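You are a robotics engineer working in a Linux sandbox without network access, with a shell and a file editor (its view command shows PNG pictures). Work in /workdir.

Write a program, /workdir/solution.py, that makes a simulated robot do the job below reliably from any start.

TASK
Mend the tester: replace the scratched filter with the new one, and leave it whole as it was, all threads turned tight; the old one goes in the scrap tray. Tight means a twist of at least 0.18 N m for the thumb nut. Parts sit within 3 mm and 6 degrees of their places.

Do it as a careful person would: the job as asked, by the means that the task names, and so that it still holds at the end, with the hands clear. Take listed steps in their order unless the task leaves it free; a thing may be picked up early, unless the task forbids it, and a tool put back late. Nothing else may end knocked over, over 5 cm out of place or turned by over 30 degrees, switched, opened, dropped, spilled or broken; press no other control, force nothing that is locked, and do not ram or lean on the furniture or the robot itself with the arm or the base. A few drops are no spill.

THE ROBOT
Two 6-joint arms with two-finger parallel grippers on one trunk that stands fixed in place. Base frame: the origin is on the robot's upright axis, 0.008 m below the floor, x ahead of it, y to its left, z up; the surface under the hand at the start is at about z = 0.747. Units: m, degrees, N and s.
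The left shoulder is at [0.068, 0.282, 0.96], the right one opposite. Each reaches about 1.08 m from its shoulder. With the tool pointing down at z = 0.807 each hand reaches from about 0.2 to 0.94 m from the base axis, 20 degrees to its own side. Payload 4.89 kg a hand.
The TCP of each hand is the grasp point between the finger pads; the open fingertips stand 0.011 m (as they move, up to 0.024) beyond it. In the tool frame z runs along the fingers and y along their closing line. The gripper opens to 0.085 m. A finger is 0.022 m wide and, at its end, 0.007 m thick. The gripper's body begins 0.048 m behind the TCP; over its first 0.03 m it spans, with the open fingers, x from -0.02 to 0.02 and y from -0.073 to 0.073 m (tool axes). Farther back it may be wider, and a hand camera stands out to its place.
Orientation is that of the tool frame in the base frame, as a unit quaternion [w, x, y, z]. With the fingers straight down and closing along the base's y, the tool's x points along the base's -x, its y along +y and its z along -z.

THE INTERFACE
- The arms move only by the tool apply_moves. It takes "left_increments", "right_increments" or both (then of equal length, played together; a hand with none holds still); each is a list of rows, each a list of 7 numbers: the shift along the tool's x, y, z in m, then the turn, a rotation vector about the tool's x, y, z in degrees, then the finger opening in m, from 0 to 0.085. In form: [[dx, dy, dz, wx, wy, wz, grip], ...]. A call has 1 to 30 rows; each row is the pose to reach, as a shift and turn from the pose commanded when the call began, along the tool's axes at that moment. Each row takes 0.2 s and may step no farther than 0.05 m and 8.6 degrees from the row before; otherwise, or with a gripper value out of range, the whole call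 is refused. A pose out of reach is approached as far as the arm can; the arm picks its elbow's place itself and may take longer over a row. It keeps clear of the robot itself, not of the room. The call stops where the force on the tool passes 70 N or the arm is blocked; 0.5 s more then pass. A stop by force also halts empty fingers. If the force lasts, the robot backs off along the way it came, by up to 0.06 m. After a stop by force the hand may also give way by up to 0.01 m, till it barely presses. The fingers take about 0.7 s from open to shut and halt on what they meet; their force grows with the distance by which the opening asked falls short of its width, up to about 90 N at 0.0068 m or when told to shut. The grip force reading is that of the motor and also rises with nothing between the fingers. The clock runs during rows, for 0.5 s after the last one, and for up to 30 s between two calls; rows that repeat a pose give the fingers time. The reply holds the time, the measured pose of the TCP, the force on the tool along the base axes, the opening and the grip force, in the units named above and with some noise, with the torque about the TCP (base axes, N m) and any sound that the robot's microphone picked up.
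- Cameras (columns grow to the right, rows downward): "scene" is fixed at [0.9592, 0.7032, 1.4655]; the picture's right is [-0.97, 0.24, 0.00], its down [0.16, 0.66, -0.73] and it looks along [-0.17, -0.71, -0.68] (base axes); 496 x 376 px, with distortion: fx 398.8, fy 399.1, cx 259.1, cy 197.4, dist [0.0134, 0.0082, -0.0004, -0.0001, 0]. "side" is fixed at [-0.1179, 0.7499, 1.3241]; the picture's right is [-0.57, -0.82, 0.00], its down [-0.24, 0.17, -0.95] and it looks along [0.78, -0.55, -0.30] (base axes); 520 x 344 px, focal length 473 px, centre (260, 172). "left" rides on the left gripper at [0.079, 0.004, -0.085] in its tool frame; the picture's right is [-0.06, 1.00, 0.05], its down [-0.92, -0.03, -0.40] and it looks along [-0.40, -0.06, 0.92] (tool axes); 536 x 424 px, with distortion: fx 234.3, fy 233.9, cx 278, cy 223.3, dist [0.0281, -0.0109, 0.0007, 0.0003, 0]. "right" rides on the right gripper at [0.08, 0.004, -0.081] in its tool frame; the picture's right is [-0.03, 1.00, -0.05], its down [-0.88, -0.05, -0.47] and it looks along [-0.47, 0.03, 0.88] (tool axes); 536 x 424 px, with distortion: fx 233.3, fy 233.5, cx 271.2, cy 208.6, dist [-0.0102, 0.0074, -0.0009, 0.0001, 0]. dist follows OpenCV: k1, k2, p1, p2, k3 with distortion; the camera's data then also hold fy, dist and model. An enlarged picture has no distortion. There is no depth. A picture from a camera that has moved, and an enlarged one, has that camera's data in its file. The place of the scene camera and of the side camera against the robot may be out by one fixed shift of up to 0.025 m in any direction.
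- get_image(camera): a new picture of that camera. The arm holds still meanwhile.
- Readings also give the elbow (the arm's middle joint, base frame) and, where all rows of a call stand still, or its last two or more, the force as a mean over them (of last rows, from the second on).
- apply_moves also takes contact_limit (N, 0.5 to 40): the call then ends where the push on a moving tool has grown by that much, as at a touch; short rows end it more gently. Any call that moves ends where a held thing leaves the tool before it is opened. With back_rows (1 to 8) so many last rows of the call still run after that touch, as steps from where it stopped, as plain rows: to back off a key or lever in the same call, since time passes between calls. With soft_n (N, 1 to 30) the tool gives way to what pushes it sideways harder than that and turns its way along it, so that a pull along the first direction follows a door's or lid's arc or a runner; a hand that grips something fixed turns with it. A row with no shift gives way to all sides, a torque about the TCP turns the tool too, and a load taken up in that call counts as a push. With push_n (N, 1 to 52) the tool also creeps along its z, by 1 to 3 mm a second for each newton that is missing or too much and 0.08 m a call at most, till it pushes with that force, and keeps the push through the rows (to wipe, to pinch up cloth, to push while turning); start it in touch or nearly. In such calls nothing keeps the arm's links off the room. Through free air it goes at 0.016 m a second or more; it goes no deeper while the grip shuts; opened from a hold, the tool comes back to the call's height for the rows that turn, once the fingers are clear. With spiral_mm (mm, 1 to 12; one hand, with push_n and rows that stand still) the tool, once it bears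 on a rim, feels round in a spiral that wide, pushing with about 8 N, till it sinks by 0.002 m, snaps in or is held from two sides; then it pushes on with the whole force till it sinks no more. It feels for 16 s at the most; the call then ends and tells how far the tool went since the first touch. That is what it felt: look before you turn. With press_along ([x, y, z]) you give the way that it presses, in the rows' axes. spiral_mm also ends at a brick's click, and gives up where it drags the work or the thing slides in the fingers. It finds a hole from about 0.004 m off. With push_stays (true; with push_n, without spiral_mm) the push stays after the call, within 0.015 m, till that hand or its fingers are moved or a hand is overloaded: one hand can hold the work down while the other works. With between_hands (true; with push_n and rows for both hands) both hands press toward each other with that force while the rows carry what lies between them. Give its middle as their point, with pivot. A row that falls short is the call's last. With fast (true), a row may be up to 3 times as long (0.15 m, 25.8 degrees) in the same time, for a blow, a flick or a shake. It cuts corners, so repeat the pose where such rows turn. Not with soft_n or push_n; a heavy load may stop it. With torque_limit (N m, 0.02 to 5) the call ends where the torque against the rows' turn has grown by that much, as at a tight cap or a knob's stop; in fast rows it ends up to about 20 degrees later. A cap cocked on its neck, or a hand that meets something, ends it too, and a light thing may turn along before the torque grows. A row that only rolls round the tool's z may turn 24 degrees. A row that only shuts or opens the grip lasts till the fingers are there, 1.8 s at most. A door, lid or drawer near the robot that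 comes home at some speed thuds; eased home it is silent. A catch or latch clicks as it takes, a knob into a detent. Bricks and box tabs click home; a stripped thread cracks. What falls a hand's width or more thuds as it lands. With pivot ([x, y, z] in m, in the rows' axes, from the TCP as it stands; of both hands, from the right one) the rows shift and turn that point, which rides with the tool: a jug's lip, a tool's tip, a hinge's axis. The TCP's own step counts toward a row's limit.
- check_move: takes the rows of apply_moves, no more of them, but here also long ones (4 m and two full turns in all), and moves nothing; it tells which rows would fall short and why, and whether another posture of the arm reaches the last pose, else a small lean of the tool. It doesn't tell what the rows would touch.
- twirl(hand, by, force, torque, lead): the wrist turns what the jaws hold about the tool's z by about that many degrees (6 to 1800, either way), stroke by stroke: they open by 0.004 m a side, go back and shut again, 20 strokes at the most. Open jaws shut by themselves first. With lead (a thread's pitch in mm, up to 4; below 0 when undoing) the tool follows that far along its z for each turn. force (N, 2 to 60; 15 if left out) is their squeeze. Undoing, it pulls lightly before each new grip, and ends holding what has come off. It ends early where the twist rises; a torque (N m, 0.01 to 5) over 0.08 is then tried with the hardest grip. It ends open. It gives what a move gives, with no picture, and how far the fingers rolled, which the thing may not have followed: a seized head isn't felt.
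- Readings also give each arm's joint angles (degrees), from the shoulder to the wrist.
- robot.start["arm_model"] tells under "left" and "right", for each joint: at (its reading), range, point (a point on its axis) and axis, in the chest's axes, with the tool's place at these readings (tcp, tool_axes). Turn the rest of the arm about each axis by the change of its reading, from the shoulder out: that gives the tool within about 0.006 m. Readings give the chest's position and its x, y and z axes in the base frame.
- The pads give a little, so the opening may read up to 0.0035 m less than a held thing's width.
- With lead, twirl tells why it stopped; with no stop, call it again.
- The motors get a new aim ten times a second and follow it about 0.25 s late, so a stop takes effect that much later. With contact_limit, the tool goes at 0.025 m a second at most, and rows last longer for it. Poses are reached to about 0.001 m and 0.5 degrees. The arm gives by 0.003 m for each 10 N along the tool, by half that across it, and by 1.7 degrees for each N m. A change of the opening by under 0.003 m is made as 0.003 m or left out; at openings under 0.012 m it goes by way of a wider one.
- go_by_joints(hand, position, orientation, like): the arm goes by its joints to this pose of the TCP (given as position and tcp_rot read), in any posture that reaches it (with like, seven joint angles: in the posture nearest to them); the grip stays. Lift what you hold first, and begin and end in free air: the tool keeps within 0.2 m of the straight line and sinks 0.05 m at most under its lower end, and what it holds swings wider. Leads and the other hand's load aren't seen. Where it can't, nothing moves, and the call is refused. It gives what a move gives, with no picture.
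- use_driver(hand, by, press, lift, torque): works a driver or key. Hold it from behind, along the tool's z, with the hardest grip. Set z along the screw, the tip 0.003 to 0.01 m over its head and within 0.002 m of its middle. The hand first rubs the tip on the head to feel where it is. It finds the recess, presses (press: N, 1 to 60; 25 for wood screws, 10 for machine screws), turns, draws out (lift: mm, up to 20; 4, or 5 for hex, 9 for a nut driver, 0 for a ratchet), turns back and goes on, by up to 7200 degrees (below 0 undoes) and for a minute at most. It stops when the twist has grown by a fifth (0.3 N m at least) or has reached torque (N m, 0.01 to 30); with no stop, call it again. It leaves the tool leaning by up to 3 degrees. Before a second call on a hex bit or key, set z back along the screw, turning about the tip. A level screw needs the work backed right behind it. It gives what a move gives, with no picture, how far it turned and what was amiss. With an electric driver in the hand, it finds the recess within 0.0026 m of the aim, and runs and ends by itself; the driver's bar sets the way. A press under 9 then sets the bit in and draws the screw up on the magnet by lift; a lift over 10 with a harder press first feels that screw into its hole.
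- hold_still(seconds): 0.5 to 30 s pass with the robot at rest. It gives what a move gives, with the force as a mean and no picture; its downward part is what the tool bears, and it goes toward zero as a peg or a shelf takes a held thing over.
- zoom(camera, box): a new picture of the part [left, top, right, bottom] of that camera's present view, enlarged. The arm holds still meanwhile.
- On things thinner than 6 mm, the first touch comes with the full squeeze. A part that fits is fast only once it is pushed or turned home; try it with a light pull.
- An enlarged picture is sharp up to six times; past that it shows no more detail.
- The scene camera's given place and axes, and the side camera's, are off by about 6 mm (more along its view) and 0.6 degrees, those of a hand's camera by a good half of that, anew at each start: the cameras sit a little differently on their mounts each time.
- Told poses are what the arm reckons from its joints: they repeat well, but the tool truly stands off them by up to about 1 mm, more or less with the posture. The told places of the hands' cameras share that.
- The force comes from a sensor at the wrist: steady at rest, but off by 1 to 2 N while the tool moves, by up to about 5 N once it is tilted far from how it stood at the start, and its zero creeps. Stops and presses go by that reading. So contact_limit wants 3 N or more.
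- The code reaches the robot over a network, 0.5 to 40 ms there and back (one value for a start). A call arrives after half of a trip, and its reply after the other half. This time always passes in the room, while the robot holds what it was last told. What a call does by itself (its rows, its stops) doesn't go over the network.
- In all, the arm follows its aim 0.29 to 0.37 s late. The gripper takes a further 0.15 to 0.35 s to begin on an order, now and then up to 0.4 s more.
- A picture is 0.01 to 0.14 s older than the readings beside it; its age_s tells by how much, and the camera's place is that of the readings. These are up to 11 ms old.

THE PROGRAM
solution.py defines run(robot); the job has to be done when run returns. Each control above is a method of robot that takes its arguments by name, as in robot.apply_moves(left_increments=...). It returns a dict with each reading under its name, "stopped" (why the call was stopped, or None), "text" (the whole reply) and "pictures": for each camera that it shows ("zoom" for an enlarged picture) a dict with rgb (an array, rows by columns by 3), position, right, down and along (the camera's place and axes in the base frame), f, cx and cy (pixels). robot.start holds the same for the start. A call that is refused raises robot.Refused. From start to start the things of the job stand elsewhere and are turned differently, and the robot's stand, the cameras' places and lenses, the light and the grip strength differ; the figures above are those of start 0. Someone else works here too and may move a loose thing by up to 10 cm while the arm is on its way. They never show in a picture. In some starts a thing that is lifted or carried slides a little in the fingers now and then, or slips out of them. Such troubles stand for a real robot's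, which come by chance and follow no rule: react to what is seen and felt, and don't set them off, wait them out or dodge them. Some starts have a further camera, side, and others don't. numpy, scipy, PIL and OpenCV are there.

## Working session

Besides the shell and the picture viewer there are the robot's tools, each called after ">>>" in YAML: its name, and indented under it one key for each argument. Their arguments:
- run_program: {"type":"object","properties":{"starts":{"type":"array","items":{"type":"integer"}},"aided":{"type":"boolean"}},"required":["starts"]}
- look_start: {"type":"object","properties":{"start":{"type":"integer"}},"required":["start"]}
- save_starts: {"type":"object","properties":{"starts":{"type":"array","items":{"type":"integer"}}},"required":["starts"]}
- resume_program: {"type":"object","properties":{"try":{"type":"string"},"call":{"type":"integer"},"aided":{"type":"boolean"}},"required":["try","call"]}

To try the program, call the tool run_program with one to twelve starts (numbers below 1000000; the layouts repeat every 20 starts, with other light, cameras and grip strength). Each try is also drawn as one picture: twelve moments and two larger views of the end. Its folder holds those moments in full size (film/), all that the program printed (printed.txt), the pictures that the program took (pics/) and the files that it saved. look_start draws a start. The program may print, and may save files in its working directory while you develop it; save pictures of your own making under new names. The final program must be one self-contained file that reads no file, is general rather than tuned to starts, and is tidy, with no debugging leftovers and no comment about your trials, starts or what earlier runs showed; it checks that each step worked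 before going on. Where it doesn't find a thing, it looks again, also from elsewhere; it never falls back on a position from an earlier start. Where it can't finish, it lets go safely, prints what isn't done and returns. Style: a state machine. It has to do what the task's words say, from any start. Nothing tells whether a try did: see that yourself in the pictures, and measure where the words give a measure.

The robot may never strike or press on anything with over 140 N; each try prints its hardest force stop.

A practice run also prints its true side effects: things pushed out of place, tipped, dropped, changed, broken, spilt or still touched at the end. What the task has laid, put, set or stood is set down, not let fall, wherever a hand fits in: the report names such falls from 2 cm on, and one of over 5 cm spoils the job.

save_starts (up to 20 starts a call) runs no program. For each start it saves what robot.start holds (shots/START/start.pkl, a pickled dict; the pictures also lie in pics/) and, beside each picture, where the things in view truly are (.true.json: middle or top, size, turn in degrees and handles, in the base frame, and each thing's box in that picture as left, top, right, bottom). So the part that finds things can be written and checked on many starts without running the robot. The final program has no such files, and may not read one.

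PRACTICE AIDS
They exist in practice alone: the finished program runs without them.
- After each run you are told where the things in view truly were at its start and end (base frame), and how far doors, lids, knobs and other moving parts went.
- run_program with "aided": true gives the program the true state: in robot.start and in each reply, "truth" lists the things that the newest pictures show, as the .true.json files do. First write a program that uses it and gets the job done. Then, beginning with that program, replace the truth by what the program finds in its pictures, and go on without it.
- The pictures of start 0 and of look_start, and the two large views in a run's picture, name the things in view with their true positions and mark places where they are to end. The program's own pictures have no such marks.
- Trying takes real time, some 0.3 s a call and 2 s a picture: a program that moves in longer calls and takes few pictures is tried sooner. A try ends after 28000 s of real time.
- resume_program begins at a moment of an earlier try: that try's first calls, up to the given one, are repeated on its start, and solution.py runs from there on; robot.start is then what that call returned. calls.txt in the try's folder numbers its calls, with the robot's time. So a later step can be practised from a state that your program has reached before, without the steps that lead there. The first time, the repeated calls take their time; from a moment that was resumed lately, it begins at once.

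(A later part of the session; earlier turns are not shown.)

View /workdir/dev/a.png

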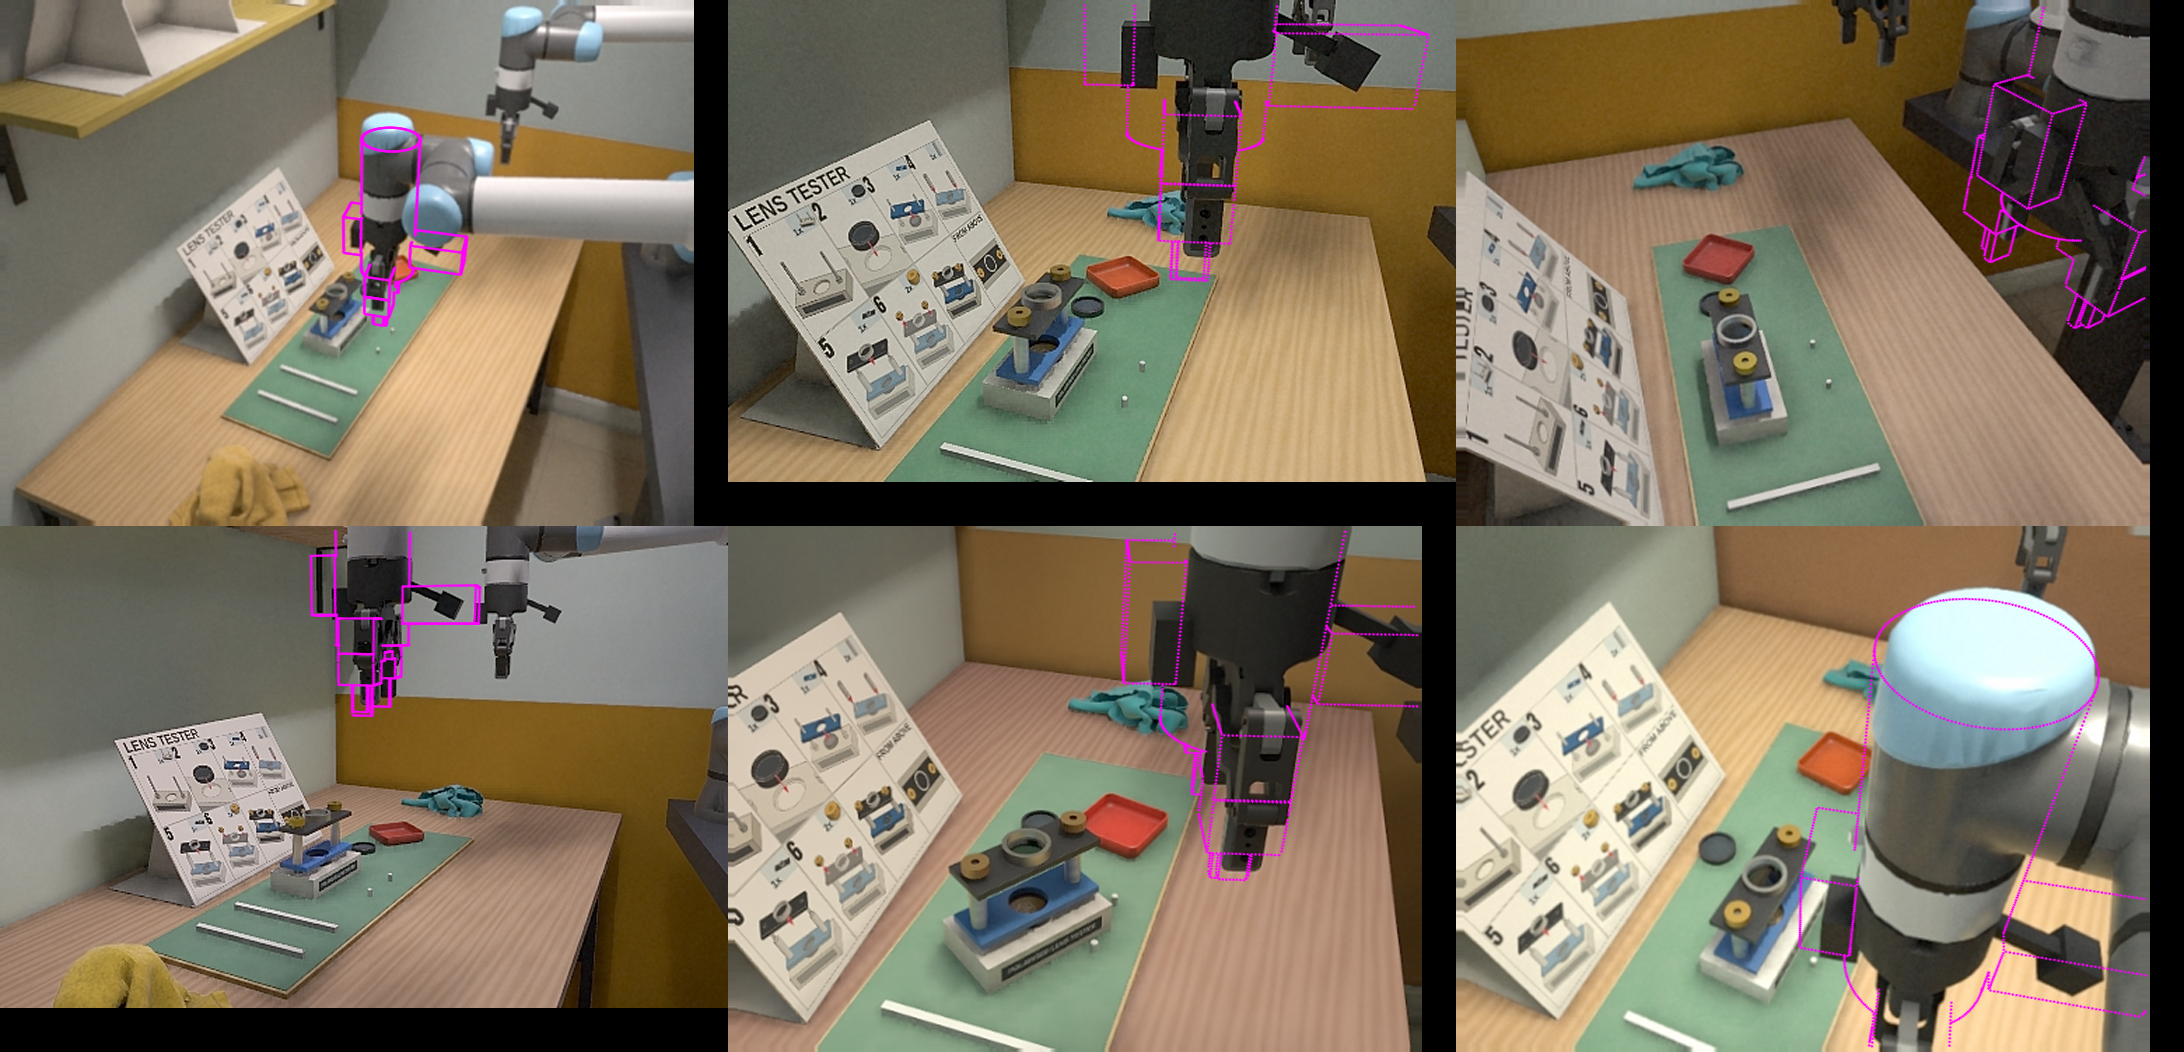

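```bash
cd /workdir && ls . src dev runs && cat src/a_arm.py
```

```text
.:
ALL
dev
pics
runs
shots
solution.py
src
start0

dev:
a.png
b.png
dims.py
env.py
exp_slip.py
hook.py
lib0.py
m_left0.png
m_left1.png
m_right0.png
m_right1.png
m_scene0.png
m_scene1.png
mont.py
reach.py
summ.py
t1.py
t2.py
t3.py

runs:
002_start4
003_start4
004_start4
005_start11
005_start13
005_start2
005_start3
005_start6
005_start8

src:
a_arm.py
b_shapes.py
c_vision.py
"""Replace the scratched filter of the lens tester and put the tester together again."""
from dataclasses import dataclass, field, replace
from functools import cached_property, lru_cache

import cv2
import numpy as np
from scipy import ndimage
from scipy.optimize import least_squares
from scipy.spatial.transform import Rotation

MM = 0.001
UP = np.array([0.0, 0.0, 1.0])
FINGERS_DOWN = np.diag([-1.0, 1.0, -1.0])


# ---------------------------------------------------------------- geometry

def turn(vector):
    """Rotation matrix of a rotation vector in degrees."""
    return cv2.Rodrigues(np.radians(np.asarray(vector, float)))[0]


def turn_vector(matrix):
    return Rotation.from_matrix(matrix).as_rotvec(degrees=True)


def heading(degrees):
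    return np.array([np.cos(np.radians(degrees)), np.sin(np.radians(degrees)), 0.0])


def bearing(vector):
    return float(np.degrees(np.arctan2(vector[1], vector[0])))


def wrap(degrees, period=360.0):
    return (degrees + period / 2) % period - period / 2


def norm(vector):
    return float(np.linalg.norm(vector))


def unit(vectors):
    return vectors / np.maximum(np.linalg.norm(vectors, axis=-1, keepdims=True), 1e-12)


def swing(start, end):
    """The shortest rotation vector that takes one direction to another."""
    axis = np.cross(start, end)
    angle = np.degrees(np.arctan2(norm(axis), np.dot(start, end)))
    return (unit(axis) if norm(axis) > 1e-9 else heading(0)) * angle


class Pose:
    """A rigid placement: a position p and a rotation matrix R."""

    def __init__(self, p=(0, 0, 0), R=None):
        self.p = np.array(p, float)
        self.R = np.eye(3) if R is None else np.array(R, float)

    def __matmul__(self, other):
        return Pose(self.p + self.R @ other.p, self.R @ other.R)

    def __call__(self, points):
        return np.asarray(points, float) @ self.R.T + self.p

    def inverse(self):
        return Pose(-self.R.T @ self.p, self.R.T)

    def moved(self, shift):
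        return Pose(self.p + shift, self.R)

    def raised(self, height):
        return self.moved(UP * height)

    def at_height(self, z):
        return self.raised(z - self.p[2])

    @property
    def yaw(self):
        return bearing(self.R[:, 0])

    @property
    def tilt(self):
        return norm(swing(UP, self.R[:, 2]))


def level(position, yaw=0.0):
    return Pose(position, turn(UP * yaw))


def hand_axes(roll, lean=(0, 0, 0)):
    """Tool axes: fingers down, rolled about the vertical, then leant by a rotation vector."""
    return turn(lean) @ turn(UP * roll) @ FINGERS_DOWN


def fingertip(opening):
    """How far the fingertips stand beyond the TCP; they swing on an arc."""
    return float(np.sqrt(0.0575 ** 2 - (opening / 2 - 0.0057) ** 2) - 0.033)


# ---------------------------------------------------------------- the arms

class Trouble(Exception):
    """A step did not work; the state machine looks again and repeats it."""


class Link:
    """The robot, with its latest readings."""

    def __init__(self, robot):
        self.robot = robot
        self.readings = dict(robot.start)

    def call(self, control, **arguments):
        try:
            reply = getattr(self.robot, control)(**arguments)
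        except self.robot.Refused as refusal:
            raise Trouble(f"{control} was refused: {refusal}") from None
        self.readings.update(reply)
        return reply


class Arm:
    """One arm: what it can reach, and its moves."""

    OPEN = 0.085
    ROLL_LIMIT = 168.0

    def __init__(self, link, side):
        self.link, self.side = link, side
        self.sign = 1.0 if side == "left" else -1.0
        model = link.readings["arm_model"][side]
        points = np.array(model["point"])
        across = np.array(model["axis"][1])
        flat = points - np.outer(points @ across, across)
        self.shoulder = points[0] + link.readings["chest position"]
        self.length = norm(flat[3] - flat[1]) + norm(flat[4] - flat[3])
        self.wrist_link = norm(flat[6] - flat[5] - np.dot(flat[6] - flat[5], model["axis"][6]) * np.array(model["axis"][6]))
        self.side_offset = float((points[5] - points[0]) @ across)
        self.hand_length = abs(float((model["tcp"] - points[5]) @ model["axis"][6]))
        self.opening = self.OPEN

    def reading(self, name):
        return self.link.readings[f"{self.side}_{name}"]

    @property
    def pose(self):
        w, x, y, z = self.reading("tcp_rot")
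        return Pose(self.reading("position"), Rotation.from_quat([x, y, z, w]).as_matrix())

    @property
    def width(self):
        return self.reading("width")

    def arm_bearing(self, pose):
        """Direction of the arm's plane, and the wrist's distance and height in it."""
        wrist = pose.p - self.hand_length * pose.R[:, 2] - self.shoulder
        distance = np.sqrt(max(wrist[0] ** 2 + wrist[1] ** 2 - self.side_offset ** 2, 1e-6))
        return bearing(wrist) - np.degrees(np.arctan2(self.side_offset, distance)), distance, wrist[2]

    def slack(self, pose):
        """How much farther the arm could stretch at this pose; below zero it is out of reach."""
        direction, distance, height = self.arm_bearing(pose)
        outward = unit(np.array([-pose.R[2, 2], pose.R[:, 2] @ heading(direction)]))
        return self.length - norm(np.array([distance, height]) - self.wrist_link * outward)

    def posture(self, pose):
        """The pose's roll against the arm's plane, and its lean."""
        lean = swing(-UP, pose.R[:, 2])
        roll = bearing((turn(-lean) @ pose.R @ FINGERS_DOWN)[:, 0])
        return wrap(roll - self.arm_bearing(pose)[0]), lean

    def reaches(self, pose, spare=3 * MM):
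        return self.slack(pose) > spare and abs(self.posture(pose)[0]) <= self.ROLL_LIMIT + 1

    def play(self, rows, **options):
        """Play rows of shift and turn; returns why the arm stopped, or None."""
        rows = [[float(value) for value in row] + [float(self.opening)] for row in rows]
        return self.link.call("apply_moves", **{f"{self.side}_increments": rows}, **options)["stopped"]

    def move(self, *goals, step=0.04, rest=0, **options):
        """Go through the poses on straight lines, easing in and out, never past the wrist's stops."""
        start = self.pose
        knots = []
        for pose in (start, *goals):
            roll, lean = self.posture(pose)
            knots.append(np.r_[pose.p, roll + self.arm_bearing(pose)[0], lean])
        knots = np.array(knots)
        cost = np.cumsum([0] + [max(norm(leg[:3]) / step, norm(leg[3:]) / 7.5, 1e-6) for leg in np.diff(knots, axis=0)])
        count = int(np.ceil(cost[-1] + 1.0)) if cost[-1] > 0.5 else 1
        speed = np.ones(count)
        speed[[0, -1]] = 0.5
        marks = np.cumsum(speed) / speed.sum() * cost[-1]
        path = np.array([np.interp(marks, cost, column) for column in knots.T]).T
        path = [Pose(point[:3], hand_axes(point[3], point[4:])) for point in path]
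        path += path[-1:] * rest
        for first in range(0, len(path), 30):
            steps = [start.inverse() @ pose for pose in path[first:first + 30]]
            stopped = self.play([np.r_[s.p, turn_vector(s.R)] for s in steps], **options)
            if stopped:
                return stopped
            start = start @ steps[-1]
        return None

    def settle(self, goal, within=0.3 * MM):
        """Take out what is left between the measured pose and the goal."""
        for _ in range(3):
            error = self.pose.inverse() @ goal
            if norm((goal.p - self.pose.p)[:2]) < within and norm(turn_vector(error.R)) < 0.3:
                break
            self.move(goal, rest=1)

    def roll(self, degrees, advance=0.0, step=23.5, **options):
        """Roll about the tool's axis (clockwise from behind) while advancing along it."""
        count = max(int(np.ceil(abs(degrees) / step)), 1)
        return self.play([np.array([0, 0, advance, 0, 0, degrees]) * (i + 1) / count for i in range(count)], **options)

    def grip(self, opening):
        self.opening = float(np.clip(opening, 0.0, self.OPEN))
        return self.play([np.zeros(6)])

    def feel(self, rows=3):
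        """The mean force on the tool at rest."""
        self.play([np.zeros(6)] * rows)
        return np.array(self.reading("mean force"))
```

```bash
cd /workdir && cat src/b_shapes.py src/c_vision.py
```

```text
# ---------------------------------------------------------------- shapes

@dataclass
class Solid:
    """An upright box (half sizes a, b) or, without b, a cylinder of radius a; in mm."""
    paint: str
    z0: float
    z1: float
    a: float
    b: float = None
    x: float = 0.0
    y: float = 0.0

    def outline(self, spacing):
        """Points round the footprint and their outward normals."""
        if self.b is None:
            angles = np.linspace(0, 2 * np.pi, max(28, int(9 * self.a / spacing)), endpoint=False)
            normals = np.c_[np.cos(angles), np.sin(angles)]
            return normals * self.a + [self.x, self.y], normals
        points, normals = [], []
        for normal, length in (((1, 0), self.b), ((-1, 0), self.b), ((0, 1), self.a), ((0, -1), self.a)):
            count = max(2, int(2 * length / spacing))
            along = (2 * np.arange(count) + 1) / count - 1
            points.append((normal + np.outer(along, normal[::-1])) * [self.a, self.b])
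            normals.append(np.tile(normal, (count, 1)))
        return np.vstack(points) + [self.x, self.y], np.vstack(normals).astype(float)

    def beside(self, points):
        """Signed distance from the footprint."""
        x, y = points[..., 0] - self.x, points[..., 1] - self.y
        if self.b is None:
            return np.hypot(x, y) - self.a
        return corner_distance(np.abs(x) - self.a, np.abs(y) - self.b)

    def distance(self, points):
        return corner_distance(self.beside(points), np.maximum(self.z0 - points[..., 2], points[..., 2] - self.z1))

    def crossing(self, eye, rays, skin):
        """Where the rays enter and leave the solid, as shares of their length."""
        enter, leave = np.zeros(len(rays)), np.ones(len(rays))
        slabs = [(2, self.z0, self.z1)]
        if self.b is None:
            offset = eye[:2] - [self.x, self.y]
            square = np.maximum((rays[:, :2] ** 2).sum(1), 1e-9)
            middle = -(rays[:, :2] @ offset) / square
            half = np.sqrt(np.maximum(middle ** 2 - (offset @ offset - (self.a - skin) ** 2) / square, 0))
            enter, leave = np.maximum(enter, middle - half), np.minimum(leave, middle + half)
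        else:
            slabs += [(0, self.x - self.a, self.x + self.a), (1, self.y - self.b, self.y + self.b)]
        for axis, low, high in slabs:
            along = np.where(np.abs(rays[:, axis]) < 1e-9, 1e-9, rays[:, axis])
            one, two = (low + skin - eye[axis]) / along, (high - skin - eye[axis]) / along
            enter, leave = np.maximum(enter, np.minimum(one, two)), np.minimum(leave, np.maximum(one, two))
        return enter, leave


def corner_distance(one, two):
    return np.hypot(np.maximum(one, 0), np.maximum(two, 0)) + np.minimum(np.maximum(one, two), 0)


def lifted(points, z):
    return np.c_[points, np.full(len(points), float(z))]


class Shape:
    """Solids less holes, with points along its edges and on its faces."""

    def __init__(self, solids, holes=(), spacing=2.0):
        self.solids, self.holes, self.spacing = list(solids), list(holes), spacing
        self.height = max(solid.z1 for solid in self.solids)

    def distance(self, points):
        return np.min([solid.distance(points) for solid in self.solids], axis=0)

    def contains(self, points):
        inside = self.distance(points) < 0
        for hole in self.holes:
            inside &= hole.distance(points) > 0
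        return inside

    @cached_property
    def rims(self):
        """The level edges: points, tangents, and the way from each to the foot of its wall."""
        points, tangents, walls = [], [], []
        for solid in self.solids + self.holes:
            outline, normals = solid.outline(self.spacing)
            for z in (solid.z0, solid.z1):
                ring, out = lifted(outline, z), lifted(normals, 0)
                filled = sum(self.contains(ring + 0.2 * (i * out + k * UP)).astype(int) for i in (-1, 1) for k in (-1, 1))
                edge = filled % 2 == 1
                points.append(ring[edge])
                tangents.append(np.cross(UP, out)[edge])
                walls.append(np.tile(UP * (solid.z0 - z), (edge.sum(), 1)))
        return np.vstack(points), np.vstack(tangents), np.vstack(walls)

    def flanks(self, eye):
        """Points on the upright edges, and on the cylinders' outlines as the eye sees them."""
        points = [np.zeros((0, 3))]
        for solid in self.solids:
            offset = eye[:2] - [solid.x, solid.y]
            if solid.b is not None:
                feet = [(i * solid.a, k * solid.b) for i in (-1, 1) for k in (-1, 1)]
            elif norm(offset) > 1.5 * solid.a:
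                spread = np.degrees(np.arccos(solid.a / norm(offset)))
                feet = [heading(bearing(offset) + side * spread)[:2] * solid.a for side in (-1, 1)]
            else:
                continue
            heights = np.arange(solid.z0 + 1.5, solid.z1 - 1.4, self.spacing)
            points += [np.outer(heights, UP) + [solid.x + x, solid.y + y, 0] for x, y in feet]
        return np.vstack(points)

    @cached_property
    def faces(self):
        """Points on the faces, away from their edges, and the paint of each."""
        points, paints = [], []
        for solid in self.solids:
            outline, _ = solid.outline(3 * self.spacing)
            middle = np.array([solid.x, solid.y])
            rings = [lifted(middle + (outline - middle) * share, z) for share in (0.3, 0.6, 0.9) for z in (solid.z0, solid.z1)]
            rings += [lifted(outline, z) for z in np.arange(solid.z0 + 3, solid.z1 - 2, 10)]
            found = np.vstack(rings)
            for hole in self.holes:
                found = found[hole.distance(found) > 1.0]
            points.append(found)
            paints += [solid.paint] * len(found)
        return np.vstack(points), np.array(paints)

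    @cached_property
    def hull(self):
        """Points all over the outside, to measure clearances with."""
        rings = []
        for solid in self.solids:
            outline, _ = solid.outline(9.0)
            if solid.b is None:
                outline = outline[::2]
            else:
                corners = [(solid.x + i * solid.a, solid.y + k * solid.b) for i in (-1, 1) for k in (-1, 1)]
                outline = np.vstack([outline, corners])
            rings += [lifted(outline, z) for z in np.linspace(solid.z0, solid.z1, 2 + int((solid.z1 - solid.z0) / 25))]
        return np.vstack(rings)

    def hides(self, eye, points, skin):
        rays = points - eye
        hidden = np.zeros(len(points), bool)
        for solid in self.solids:
            enter, leave = solid.crossing(eye, rays, skin)
            hit = leave > enter
            for hole in self.holes if hit.any() else ():
                hit &= np.maximum(*(hole.distance(eye + rays * t[:, None]) for t in (enter, leave))) > max(skin, 0)
            hidden |= hit
        return hidden


@dataclass(eq=False)
class Body:
    """A thing in the room: a shape, placed and scaled."""
    name: str
    shape: Shape
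    pose: Pose
    scale: float = 1.0
    skin: float = 0.12     # how deep, in mm, a ray may graze it and still pass

    @property
    def mm(self):
        return self.scale * MM

    @property
    def middle(self):
        return self.place(UP * self.shape.height / 2)

    def place(self, points):
        return self.pose(np.asarray(points, float) * self.mm)

    def local(self, points):
        return (points - self.pose.p) @ self.pose.R / self.mm

    def distance(self, points):
        return self.shape.distance(self.local(points)) * self.mm

    def at(self, pose):
        return replace(self, pose=pose)


# The kit's proportions, in mm for studs 120 mm apart; its true size is measured at each start.
STUD, STUD_TOP = 60.0, 128.0
BLOCK_TOP, POCKET_FLOOR, STAGE_SEAT, TUBE_SEAT, BRIDGE_SEAT, NUT_SEAT = 36.0, 32.0, 45.0, 53.0, 108.0, 116.0
BOARD_THICKNESS, RAIL_HEIGHT = 11.0, 8.0
RAILS = (-187.0, -277.0)


def at_studs(solid):
    return [replace(solid, x=x) for x in (-STUD, STUD)]


BASE = Shape([Solid("white", 0, BLOCK_TOP, 80, 45), *at_studs(Solid("metal", BLOCK_TOP, STAGE_SEAT, 9)),
              *at_studs(Solid("metal", STAGE_SEAT, STUD_TOP, 3.9))],
             [Solid("", POCKET_FLOOR, BLOCK_TOP, 27)], spacing=2.5)
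FILTER = Shape([Solid("black", 0, 12, 26)], [Solid("", 8, 12, 22), Solid("", 0, 4, 22)])
STAGE = Shape([Solid("blue", 0, 8, 75, 28)], [Solid("", 0, 8, 21), *at_studs(Solid("", 0, 8, 5))], spacing=2.5)
TUBE = Shape([Solid("metal", 0, 55, 9)], [Solid("", 0, 55, 5)], spacing=1.5)
BRIDGE = Shape([Solid("black", 0, 8, 75, 28), Solid("metal", 8, 20, 25)],
               [Solid("", 0, 20, 20), *at_studs(Solid("", 0, 8, 5))], spacing=2.5)
NUT = Shape([Solid("brass", 4, 15, 13.4), Solid("brass", 0, 4, 8)], [Solid("", 0, 15, 4.2)], spacing=1.5)
TRAY = Shape([Solid("red", 0, 21, 48, 48)], [Solid("", 4, 21, 45, 45)], spacing=4.0)
BOARD = Shape([Solid("green", -BOARD_THICKNESS, 0, 356.5, 126.5),
               *(Solid("white", 0, RAIL_HEIGHT, 5, 95, x=x, y=-4) for x in RAILS),
               *(Solid("white", 0, 15, 3.7, x=x, y=-81) for x in (-40, 40))], spacing=8.0)


@lru_cache(maxsize=None)
def hand_shape(opening):
    """The gripper with its camera and wrist in the tool's frame, for an opening in mm."""
    tip, half = fingertip(opening * MM) / MM, opening / 2

    def pair(z0, z1, a, inner, outer):
        return [Solid("", z0, z1, a, (outer - inner) / 2, y=side * (outer + inner) / 2) for side in (-1, 1)]

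    return Shape([*pair(tip - 38, tip, 11, half, half + 7.5),
                  *pair(tip - 38, tip - 5, 8, half + 7.5, half + 15),
                  *pair(tip - 60, tip - 36, 19.5, half - 6, half + 32),
                  Solid("", -95, -58, 19.5, max(63.0, half + 31)),
                  *pair(-58, tip - 60, 19.5, max(half - 22, 4), max(56.0, half + 32)),
                  Solid("", -290, -66, 42),
                  Solid("", -165, -100, 14, 24, x=-52),
                  Solid("", -130, -90, 40, 24, x=80)])


# ---------------------------------------------------------------- seeing

def ramp(values, low, high):
    return np.clip((values - low) / (high - low), 0, 1)


class View:
    """A picture without distortion, its camera, its edges and its paints."""

    BINS = 12

    def __init__(self, picture, mount=None, near=()):
        self.near = list(near)     # the hand and its load, where they were for this picture
        self.told = Pose(picture["position"], Rotation.from_matrix(
            np.column_stack([picture[axis] for axis in ("right", "down", "along")])).as_matrix())
        self.camera = self.told @ (mount or Pose())
        self.f = float(picture["f"])
        self.centre = np.array([picture["cx"], picture["cy"]]) - 0.5
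        rgb = np.ascontiguousarray(picture["rgb"]).astype(np.float32)
        if "dist" in picture:
            ideal = np.array([[self.f, 0, self.centre[0]], [0, self.f, self.centre[1]], [0, 0, 1]])
            real = ideal.copy()
            real[1, 1] = picture["fy"]
            maps = cv2.initUndistortRectifyMap(real, np.array(picture["dist"], float), None, ideal,
                                               rgb.shape[1::-1], cv2.CV_32FC1)
            rgb = cv2.remap(rgb, *maps, cv2.INTER_LINEAR, borderMode=cv2.BORDER_REPLICATE)
        self.rgb = rgb
        self.size = np.array(rgb.shape[1::-1])
        smooth = cv2.GaussianBlur(np.log(rgb + 25), (0, 0), 0.9)
        self.slopes = [cv2.Sobel(smooth, cv2.CV_32F, *order, scale=1 / 8) for order in ((1, 0), (0, 1))]
        self.faint = max(2.6 * float(np.median(np.linalg.norm(self.slopes[0], axis=2))), 0.012)

    def project(self, points, camera=None):
        camera = camera or self.camera
        seen = (points - camera.p) @ camera.R
        return self.f * seen[..., :2] / np.maximum(seen[..., 2:], 0.01) + self.centre

    def ground(self, pixels, z):
        """Where the pixels' rays meet the level z."""
        rays = lifted((pixels - self.centre) / self.f, 1) @ self.camera.R.T
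        return self.camera.p + rays * ((z - self.camera.p[2]) / np.minimum(rays[:, 2:], -0.05))

    def frames(self, pixels, margin=3):
        return np.all((pixels > margin) & (pixels < self.size - 1 - margin), axis=-1)

    def pixels_per_metre(self, point):
        return self.f / max((point - self.camera.p) @ self.camera.R[:, 2], 0.03)

    def shows(self, points, body, others):
        """Which points of the body are in the picture and not hidden."""
        shown = self.frames(self.project(points))
        for other, skin in [(body, 0.12), *((other, other.skin) for other in others)]:
            if other is not None and shown.any():
                shown[shown] = ~other.shape.hides(other.local(self.camera.p), other.local(points[shown]), skin)
        return shown

    def edges_of(self, body, others):
        """The body's edges that this view can show: points and tangents in the body's frame."""
        rims, tangents, walls = body.shape.rims
        flanks = body.shape.flanks(body.local(self.camera.p))
        points = np.vstack([rims, flanks])
        tangents = np.vstack([tangents, np.tile(UP, (len(flanks), 1))])
        shown = self.shows(body.place(points), body, others)
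        feet = body.place(rims + walls)
        wall = np.linalg.norm(self.project(feet) - self.project(body.place(rims)), axis=1)
        shown[:len(rims)] &= ~((wall > 0.01) & (wall < 4) & self.shows(feet, body, []))
        return points[shown], tangents[shown]

    def normals(self, points, tangents):
        along = unit(self.project(points + tangents * 0.1 * MM) - self.project(points))
        return along[..., ::-1] * [-1, 1]

    def crossings(self, pixels, normals, reach):
        """Edges met along each normal: their offsets, and their weights (zero where there is none)."""
        steps = np.arange(-reach - 1, reach + 2)
        at = (pixels[:, None] + normals[:, None] * steps[:, None]).astype(np.float32)
        du, dv = (cv2.remap(slope, at[..., 0], at[..., 1], cv2.INTER_LINEAR) for slope in self.slopes)
        nu, nv = normals[:, 0, None, None], normals[:, 1, None, None]
        across, along = np.linalg.norm(du * nu + dv * nv, axis=2), np.linalg.norm(du * nv - dv * nu, axis=2)
        before, here, after = across[:, :-2], across[:, 1:-1], across[:, 2:]
        peak = (here > before) & (here >= after) & (here > self.faint) & (here > 1.7 * along[:, 1:-1])
        offsets = steps[1:-1] + np.clip(0.5 * (before - after) / np.minimum(before - 2 * here + after, -1e-9), -0.5, 0.5)
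        return offsets, peak * here / (here + 3 * self.faint)

    @cached_property
    def edge_maps(self):
        """Edge strength from 0 to 1, for each direction of the normal."""
        du, dv = self.slopes
        uu, uv, vv = (du * du).sum(2), (du * dv).sum(2), (dv * dv).sum(2)
        strength = np.maximum(np.sqrt(np.hypot(uu - vv, 2 * uv)) - self.faint, 0)
        strength *= (strength / np.maximum(cv2.dilate(strength, np.ones((3, 3))), 1e-6)) ** 6
        angle = 0.5 * np.arctan2(2 * uv, uu - vv)
        return [(strength / (strength + 2 * self.faint) * np.cos(angle - np.pi * k / self.BINS) ** 16).astype(np.float32)
                for k in range(self.BINS)]

    def near_edges(self, slop):
        """The edge maps, widened so that they forgive a miss of so many pixels."""
        disc = cv2.getStructuringElement(cv2.MORPH_ELLIPSE, (2 * int(round(slop)) + 1,) * 2)
        return np.array([cv2.GaussianBlur(cv2.dilate(edges, disc), (0, 0), max(slop / 2, 0.5)) for edges in self.edge_maps])

    @cached_property
    def paints(self):
        """For each paint, how much each pixel looks like it, from 0 to 1."""
        red, green, blue = np.moveaxis(np.log(cv2.GaussianBlur(self.rgb, (0, 0), 1.2) + 8), 2, 0)
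        warm, cool = red - green, blue - green
        light = (red + green + blue) / 3
        light = light - np.percentile(light, 75)
        grey = ramp(np.abs(warm), 0.32, 0.2) * ramp(np.abs(cool + 0.05), 0.5, 0.3)
        return {"green": ramp(warm, -0.1, -0.22) * ramp(cool - 0.15 * warm, 0.02, -0.05),
                "blue": ramp(blue - red, 0.2, 0.4) * ramp(cool, 0.0, 0.12),
                "red": ramp(warm, 0.55, 0.8),
                "brass": ramp(cool, -0.2, -0.5) * ramp(warm, -0.2, -0.05) * ramp(warm, 0.75, 0.55),
                "black": ramp(light, 0.1, -0.5) * ramp(np.abs(warm), 0.5, 0.3),
                "white": grey * ramp(light, -0.8, -0.2),
                "metal": ramp(np.abs(warm), 0.45, 0.25) * ramp(np.abs(cool), 0.7, 0.4)}

    def lookup(self, image, pixels, *layer):
        u, v = np.moveaxis(np.clip(np.rint(pixels), 0, self.size - 1).astype(int), -1, 0)
        return image[(*layer, v, u)] * self.frames(pixels, 0)


@dataclass
class Match:
    """How well a body fits the pictures."""
    body: Body
    edges: float = 0.0     # share of its visible edges that the pictures show
    paint: float = 0.0     # share of its visible faces that have the right colour
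    seen: float = 0.0      # share of its edges that nothing else hides

    @property
    def score(self):
        return self.edges * (0.5 + 0.5 * self.paint) * min(1.0, 0.4 + self.seen)

    @property
    def good(self):
        return self.edges > 0.42 and self.paint > 0.35 and self.seen > 0.3


def judge(body, views, others):
    hits, colours, free = [], [], 0
    for view in views:
        blocking = others + view.near
        points, tangents = view.edges_of(body, blocking)
        rims = body.shape.rims[0]
        free = max(free, len(points) / max((~body.shape.hides(body.local(view.camera.p), rims, 0.12)).sum(), 1))
        if len(points):
            world = body.place(points)
            offsets, weights = view.crossings(view.project(world), view.normals(world, tangents @ body.pose.R.T), 3)
            within = 0.8 + 0.12 * MM * view.pixels_per_metre(body.middle)
            hits.append(((weights > 0) & (np.abs(offsets) < within)).any(1))
        faces, paints = body.shape.faces
        shown = view.shows(body.place(faces), body, blocking)
        colours += [view.lookup(view.paints[paint], view.project(body.place(faces[shown & (paints == paint)])))
                    for paint in set(paints[shown])]
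    if not hits or not colours:
        return Match(body)
    return Match(body, float(np.concatenate(hits).mean()), float(np.concatenate(colours).mean()), min(free, 1.0))


def fit(build, spread, views, others, capture=1.5 * MM):
    """Fit a model to the edges in the pictures.

    build(x) gives the bodies and a correction of the cameras for the parameters x, which are
    expected within spread of zero. Returns the best x.
    """
    spread = np.array(spread, float)
    x = np.zeros(len(spread))
    for width in (capture, capture / 2, capture / 4, 0.0, 0.0):
        bodies, mount = build(x)
        nudged = [build(x + 1e-3 * step) for step in np.diag(spread)]
        rows = []
        for view in views:
            for i, body in enumerate(bodies):
                points, tangents = view.edges_of(body, bodies[:i] + bodies[i + 1:] + others + view.near)
                if not len(points):
                    continue
                pixels = view.project(body.place(points), view.camera @ mount)
                normals = view.normals(body.place(points), tangents @ body.pose.R.T)
                sigma = max(width * view.pixels_per_metre(body.middle), 0.9)
                slope = [((view.project(b[i].place(points), view.camera @ m) - pixels) * normals).sum(1) for b, m in nudged]
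                rows.append((np.array(slope).T * 1e3, *view.crossings(pixels, normals, int(3 * sigma) + 2), sigma))
        step = np.zeros(len(x))
        for _ in range(6):
            normal, pull = np.eye(len(x)), -x / spread
            for slope, offsets, weights, sigma in rows:
                odds = weights * np.exp(-0.5 * ((offsets - (slope @ step)[:, None]) / sigma) ** 2)
                total = odds.sum(1)
                aim = (odds * offsets).sum(1) / np.maximum(total, 1e-12)
                weight = total / (total + 0.3) / (2 * sigma) ** 2
                normal = normal + slope.T @ (slope * weight[:, None])
                pull = pull + slope.T @ (aim * weight)
            step = np.linalg.solve(normal, pull)
        x = x + step * spread
    return x


def nudge(body, x):
    """The body shifted by x[:3] and turned about its middle by x[3:6]."""
    R, middle = turn(x[3:6]), body.middle
    return body.at(Pose(middle + x[:3] + R @ (body.pose.p - middle), R @ body.pose.R))


def refine(body, views, others, spread, capture=1.5 * MM):
    x = fit(lambda x: ([nudge(body, x)], Pose()), np.maximum(spread, 1e-7), views, others, capture)
    return judge(nudge(body, x), views, others)


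def rate(bodies, views, shifts, yaws, slop, others=None, keep=4):
    """The likeliest placements of the bodies, shifted and turned as one about the first one's origin.

    With others given, the bodies are taken to be near where they are thought to be, and all that the
    views show of them there counts; else only what is seen from straight above.
    """
    origin = bodies[0].pose.p
    turns = np.array([turn(UP * yaw) for yaw in yaws])
    shift_of, turn_of = (grid.ravel() for grid in np.meshgrid(np.arange(len(shifts)), np.arange(len(yaws))))

    def placed(points, chosen):
        return ((points - origin) @ turns.transpose(0, 2, 1))[turn_of[chosen]] + (origin + shifts[shift_of[chosen]])[:, None]

    def thinned(count, *arrays):
        arrays = [np.concatenate(array) for array in arrays]
        picks = np.unique(np.linspace(0, len(arrays[0]) - 1, count).astype(int)) if len(arrays[0]) else []
        return [array[picks] for array in arrays]

    def samples(view):
        eye = view.camera.p if others is not None else origin + 5 * UP
        parts = []
        for body in bodies:
            flanks = body.shape.flanks(body.local(eye))
            edges = body.place(np.vstack([body.shape.rims[0], flanks]))
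            tangents = np.vstack([body.shape.rims[1], np.tile(UP, (len(flanks), 1))]) @ body.pose.R.T
            faces, paints = body.place(body.shape.faces[0]), body.shape.faces[1]
            blocking = bodies + (others + view.near if others is not None else [])
            e, f = (~np.any([b.shape.hides(b.local(eye), b.local(p), b.skin) for b in blocking], axis=0) for p in (edges, faces))
            parts.append((edges[e], tangents[e], faces[f], paints[f]))
        edges, tangents, faces, paints = zip(*parts)
        return thinned(110, edges, tangents) + thinned(24, faces, paints)

    sampled = [(view, *samples(view)) for view in views]
    sampled = [entry for entry in sampled if len(entry[1]) and len(entry[3])]
    colour = np.zeros(len(shift_of))
    for chunk in np.array_split(np.arange(len(colour)), 1 + len(colour) // 20000):
        for view, _, _, faces, paints in sampled:
            for paint in set(paints):
                colour[chunk] += view.lookup(view.paints[paint], view.project(placed(faces[paints == paint], chunk))).sum(1) / len(paints)
    chosen = np.argsort(-colour)[:30000]
    score = 0.5 * colour[chosen]
    for view, edges, tangents, _, _ in sampled:
        maps = view.near_edges(slop * view.pixels_per_metre(origin + shifts.mean(0)))
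        for chunk in np.array_split(np.arange(len(chosen)), 1 + len(chosen) // 4000):
            pixels = view.project(placed(edges, chosen[chunk]))
            along = view.project(placed(edges + tangents * MM, chosen[chunk])) - pixels
            layer = np.rint(np.arctan2(along[..., 0], -along[..., 1]) / np.pi * View.BINS).astype(int) % View.BINS
            score[chunk] += view.lookup(maps, pixels, layer).mean(1)
    found = []
    while len(found) < keep and score.max() > 0:
        best = chosen[np.argmax(score)]
        R = turns[turn_of[best]]
        found.append(Pose(origin + shifts[shift_of[best]] - R @ origin, R))
        close = np.linalg.norm(shifts[shift_of[chosen]] - shifts[shift_of[best]], axis=1) < 5 * slop
        score[close & (np.abs(wrap(np.array(yaws)[turn_of[chosen]] - yaws[turn_of[best]])) < 15)] = 0
    return found


def disc(radius, step, heights=(0.0,)):
    """A grid of level shifts within a radius, at each of the heights."""
    ticks = np.arange(-int(radius / step), int(radius / step) + 1) * step
    grid = np.array([(x, y) for x in ticks for y in ticks if np.hypot(x, y) <= radius])
    return np.vstack([lifted(grid, z) for z in heights])
```

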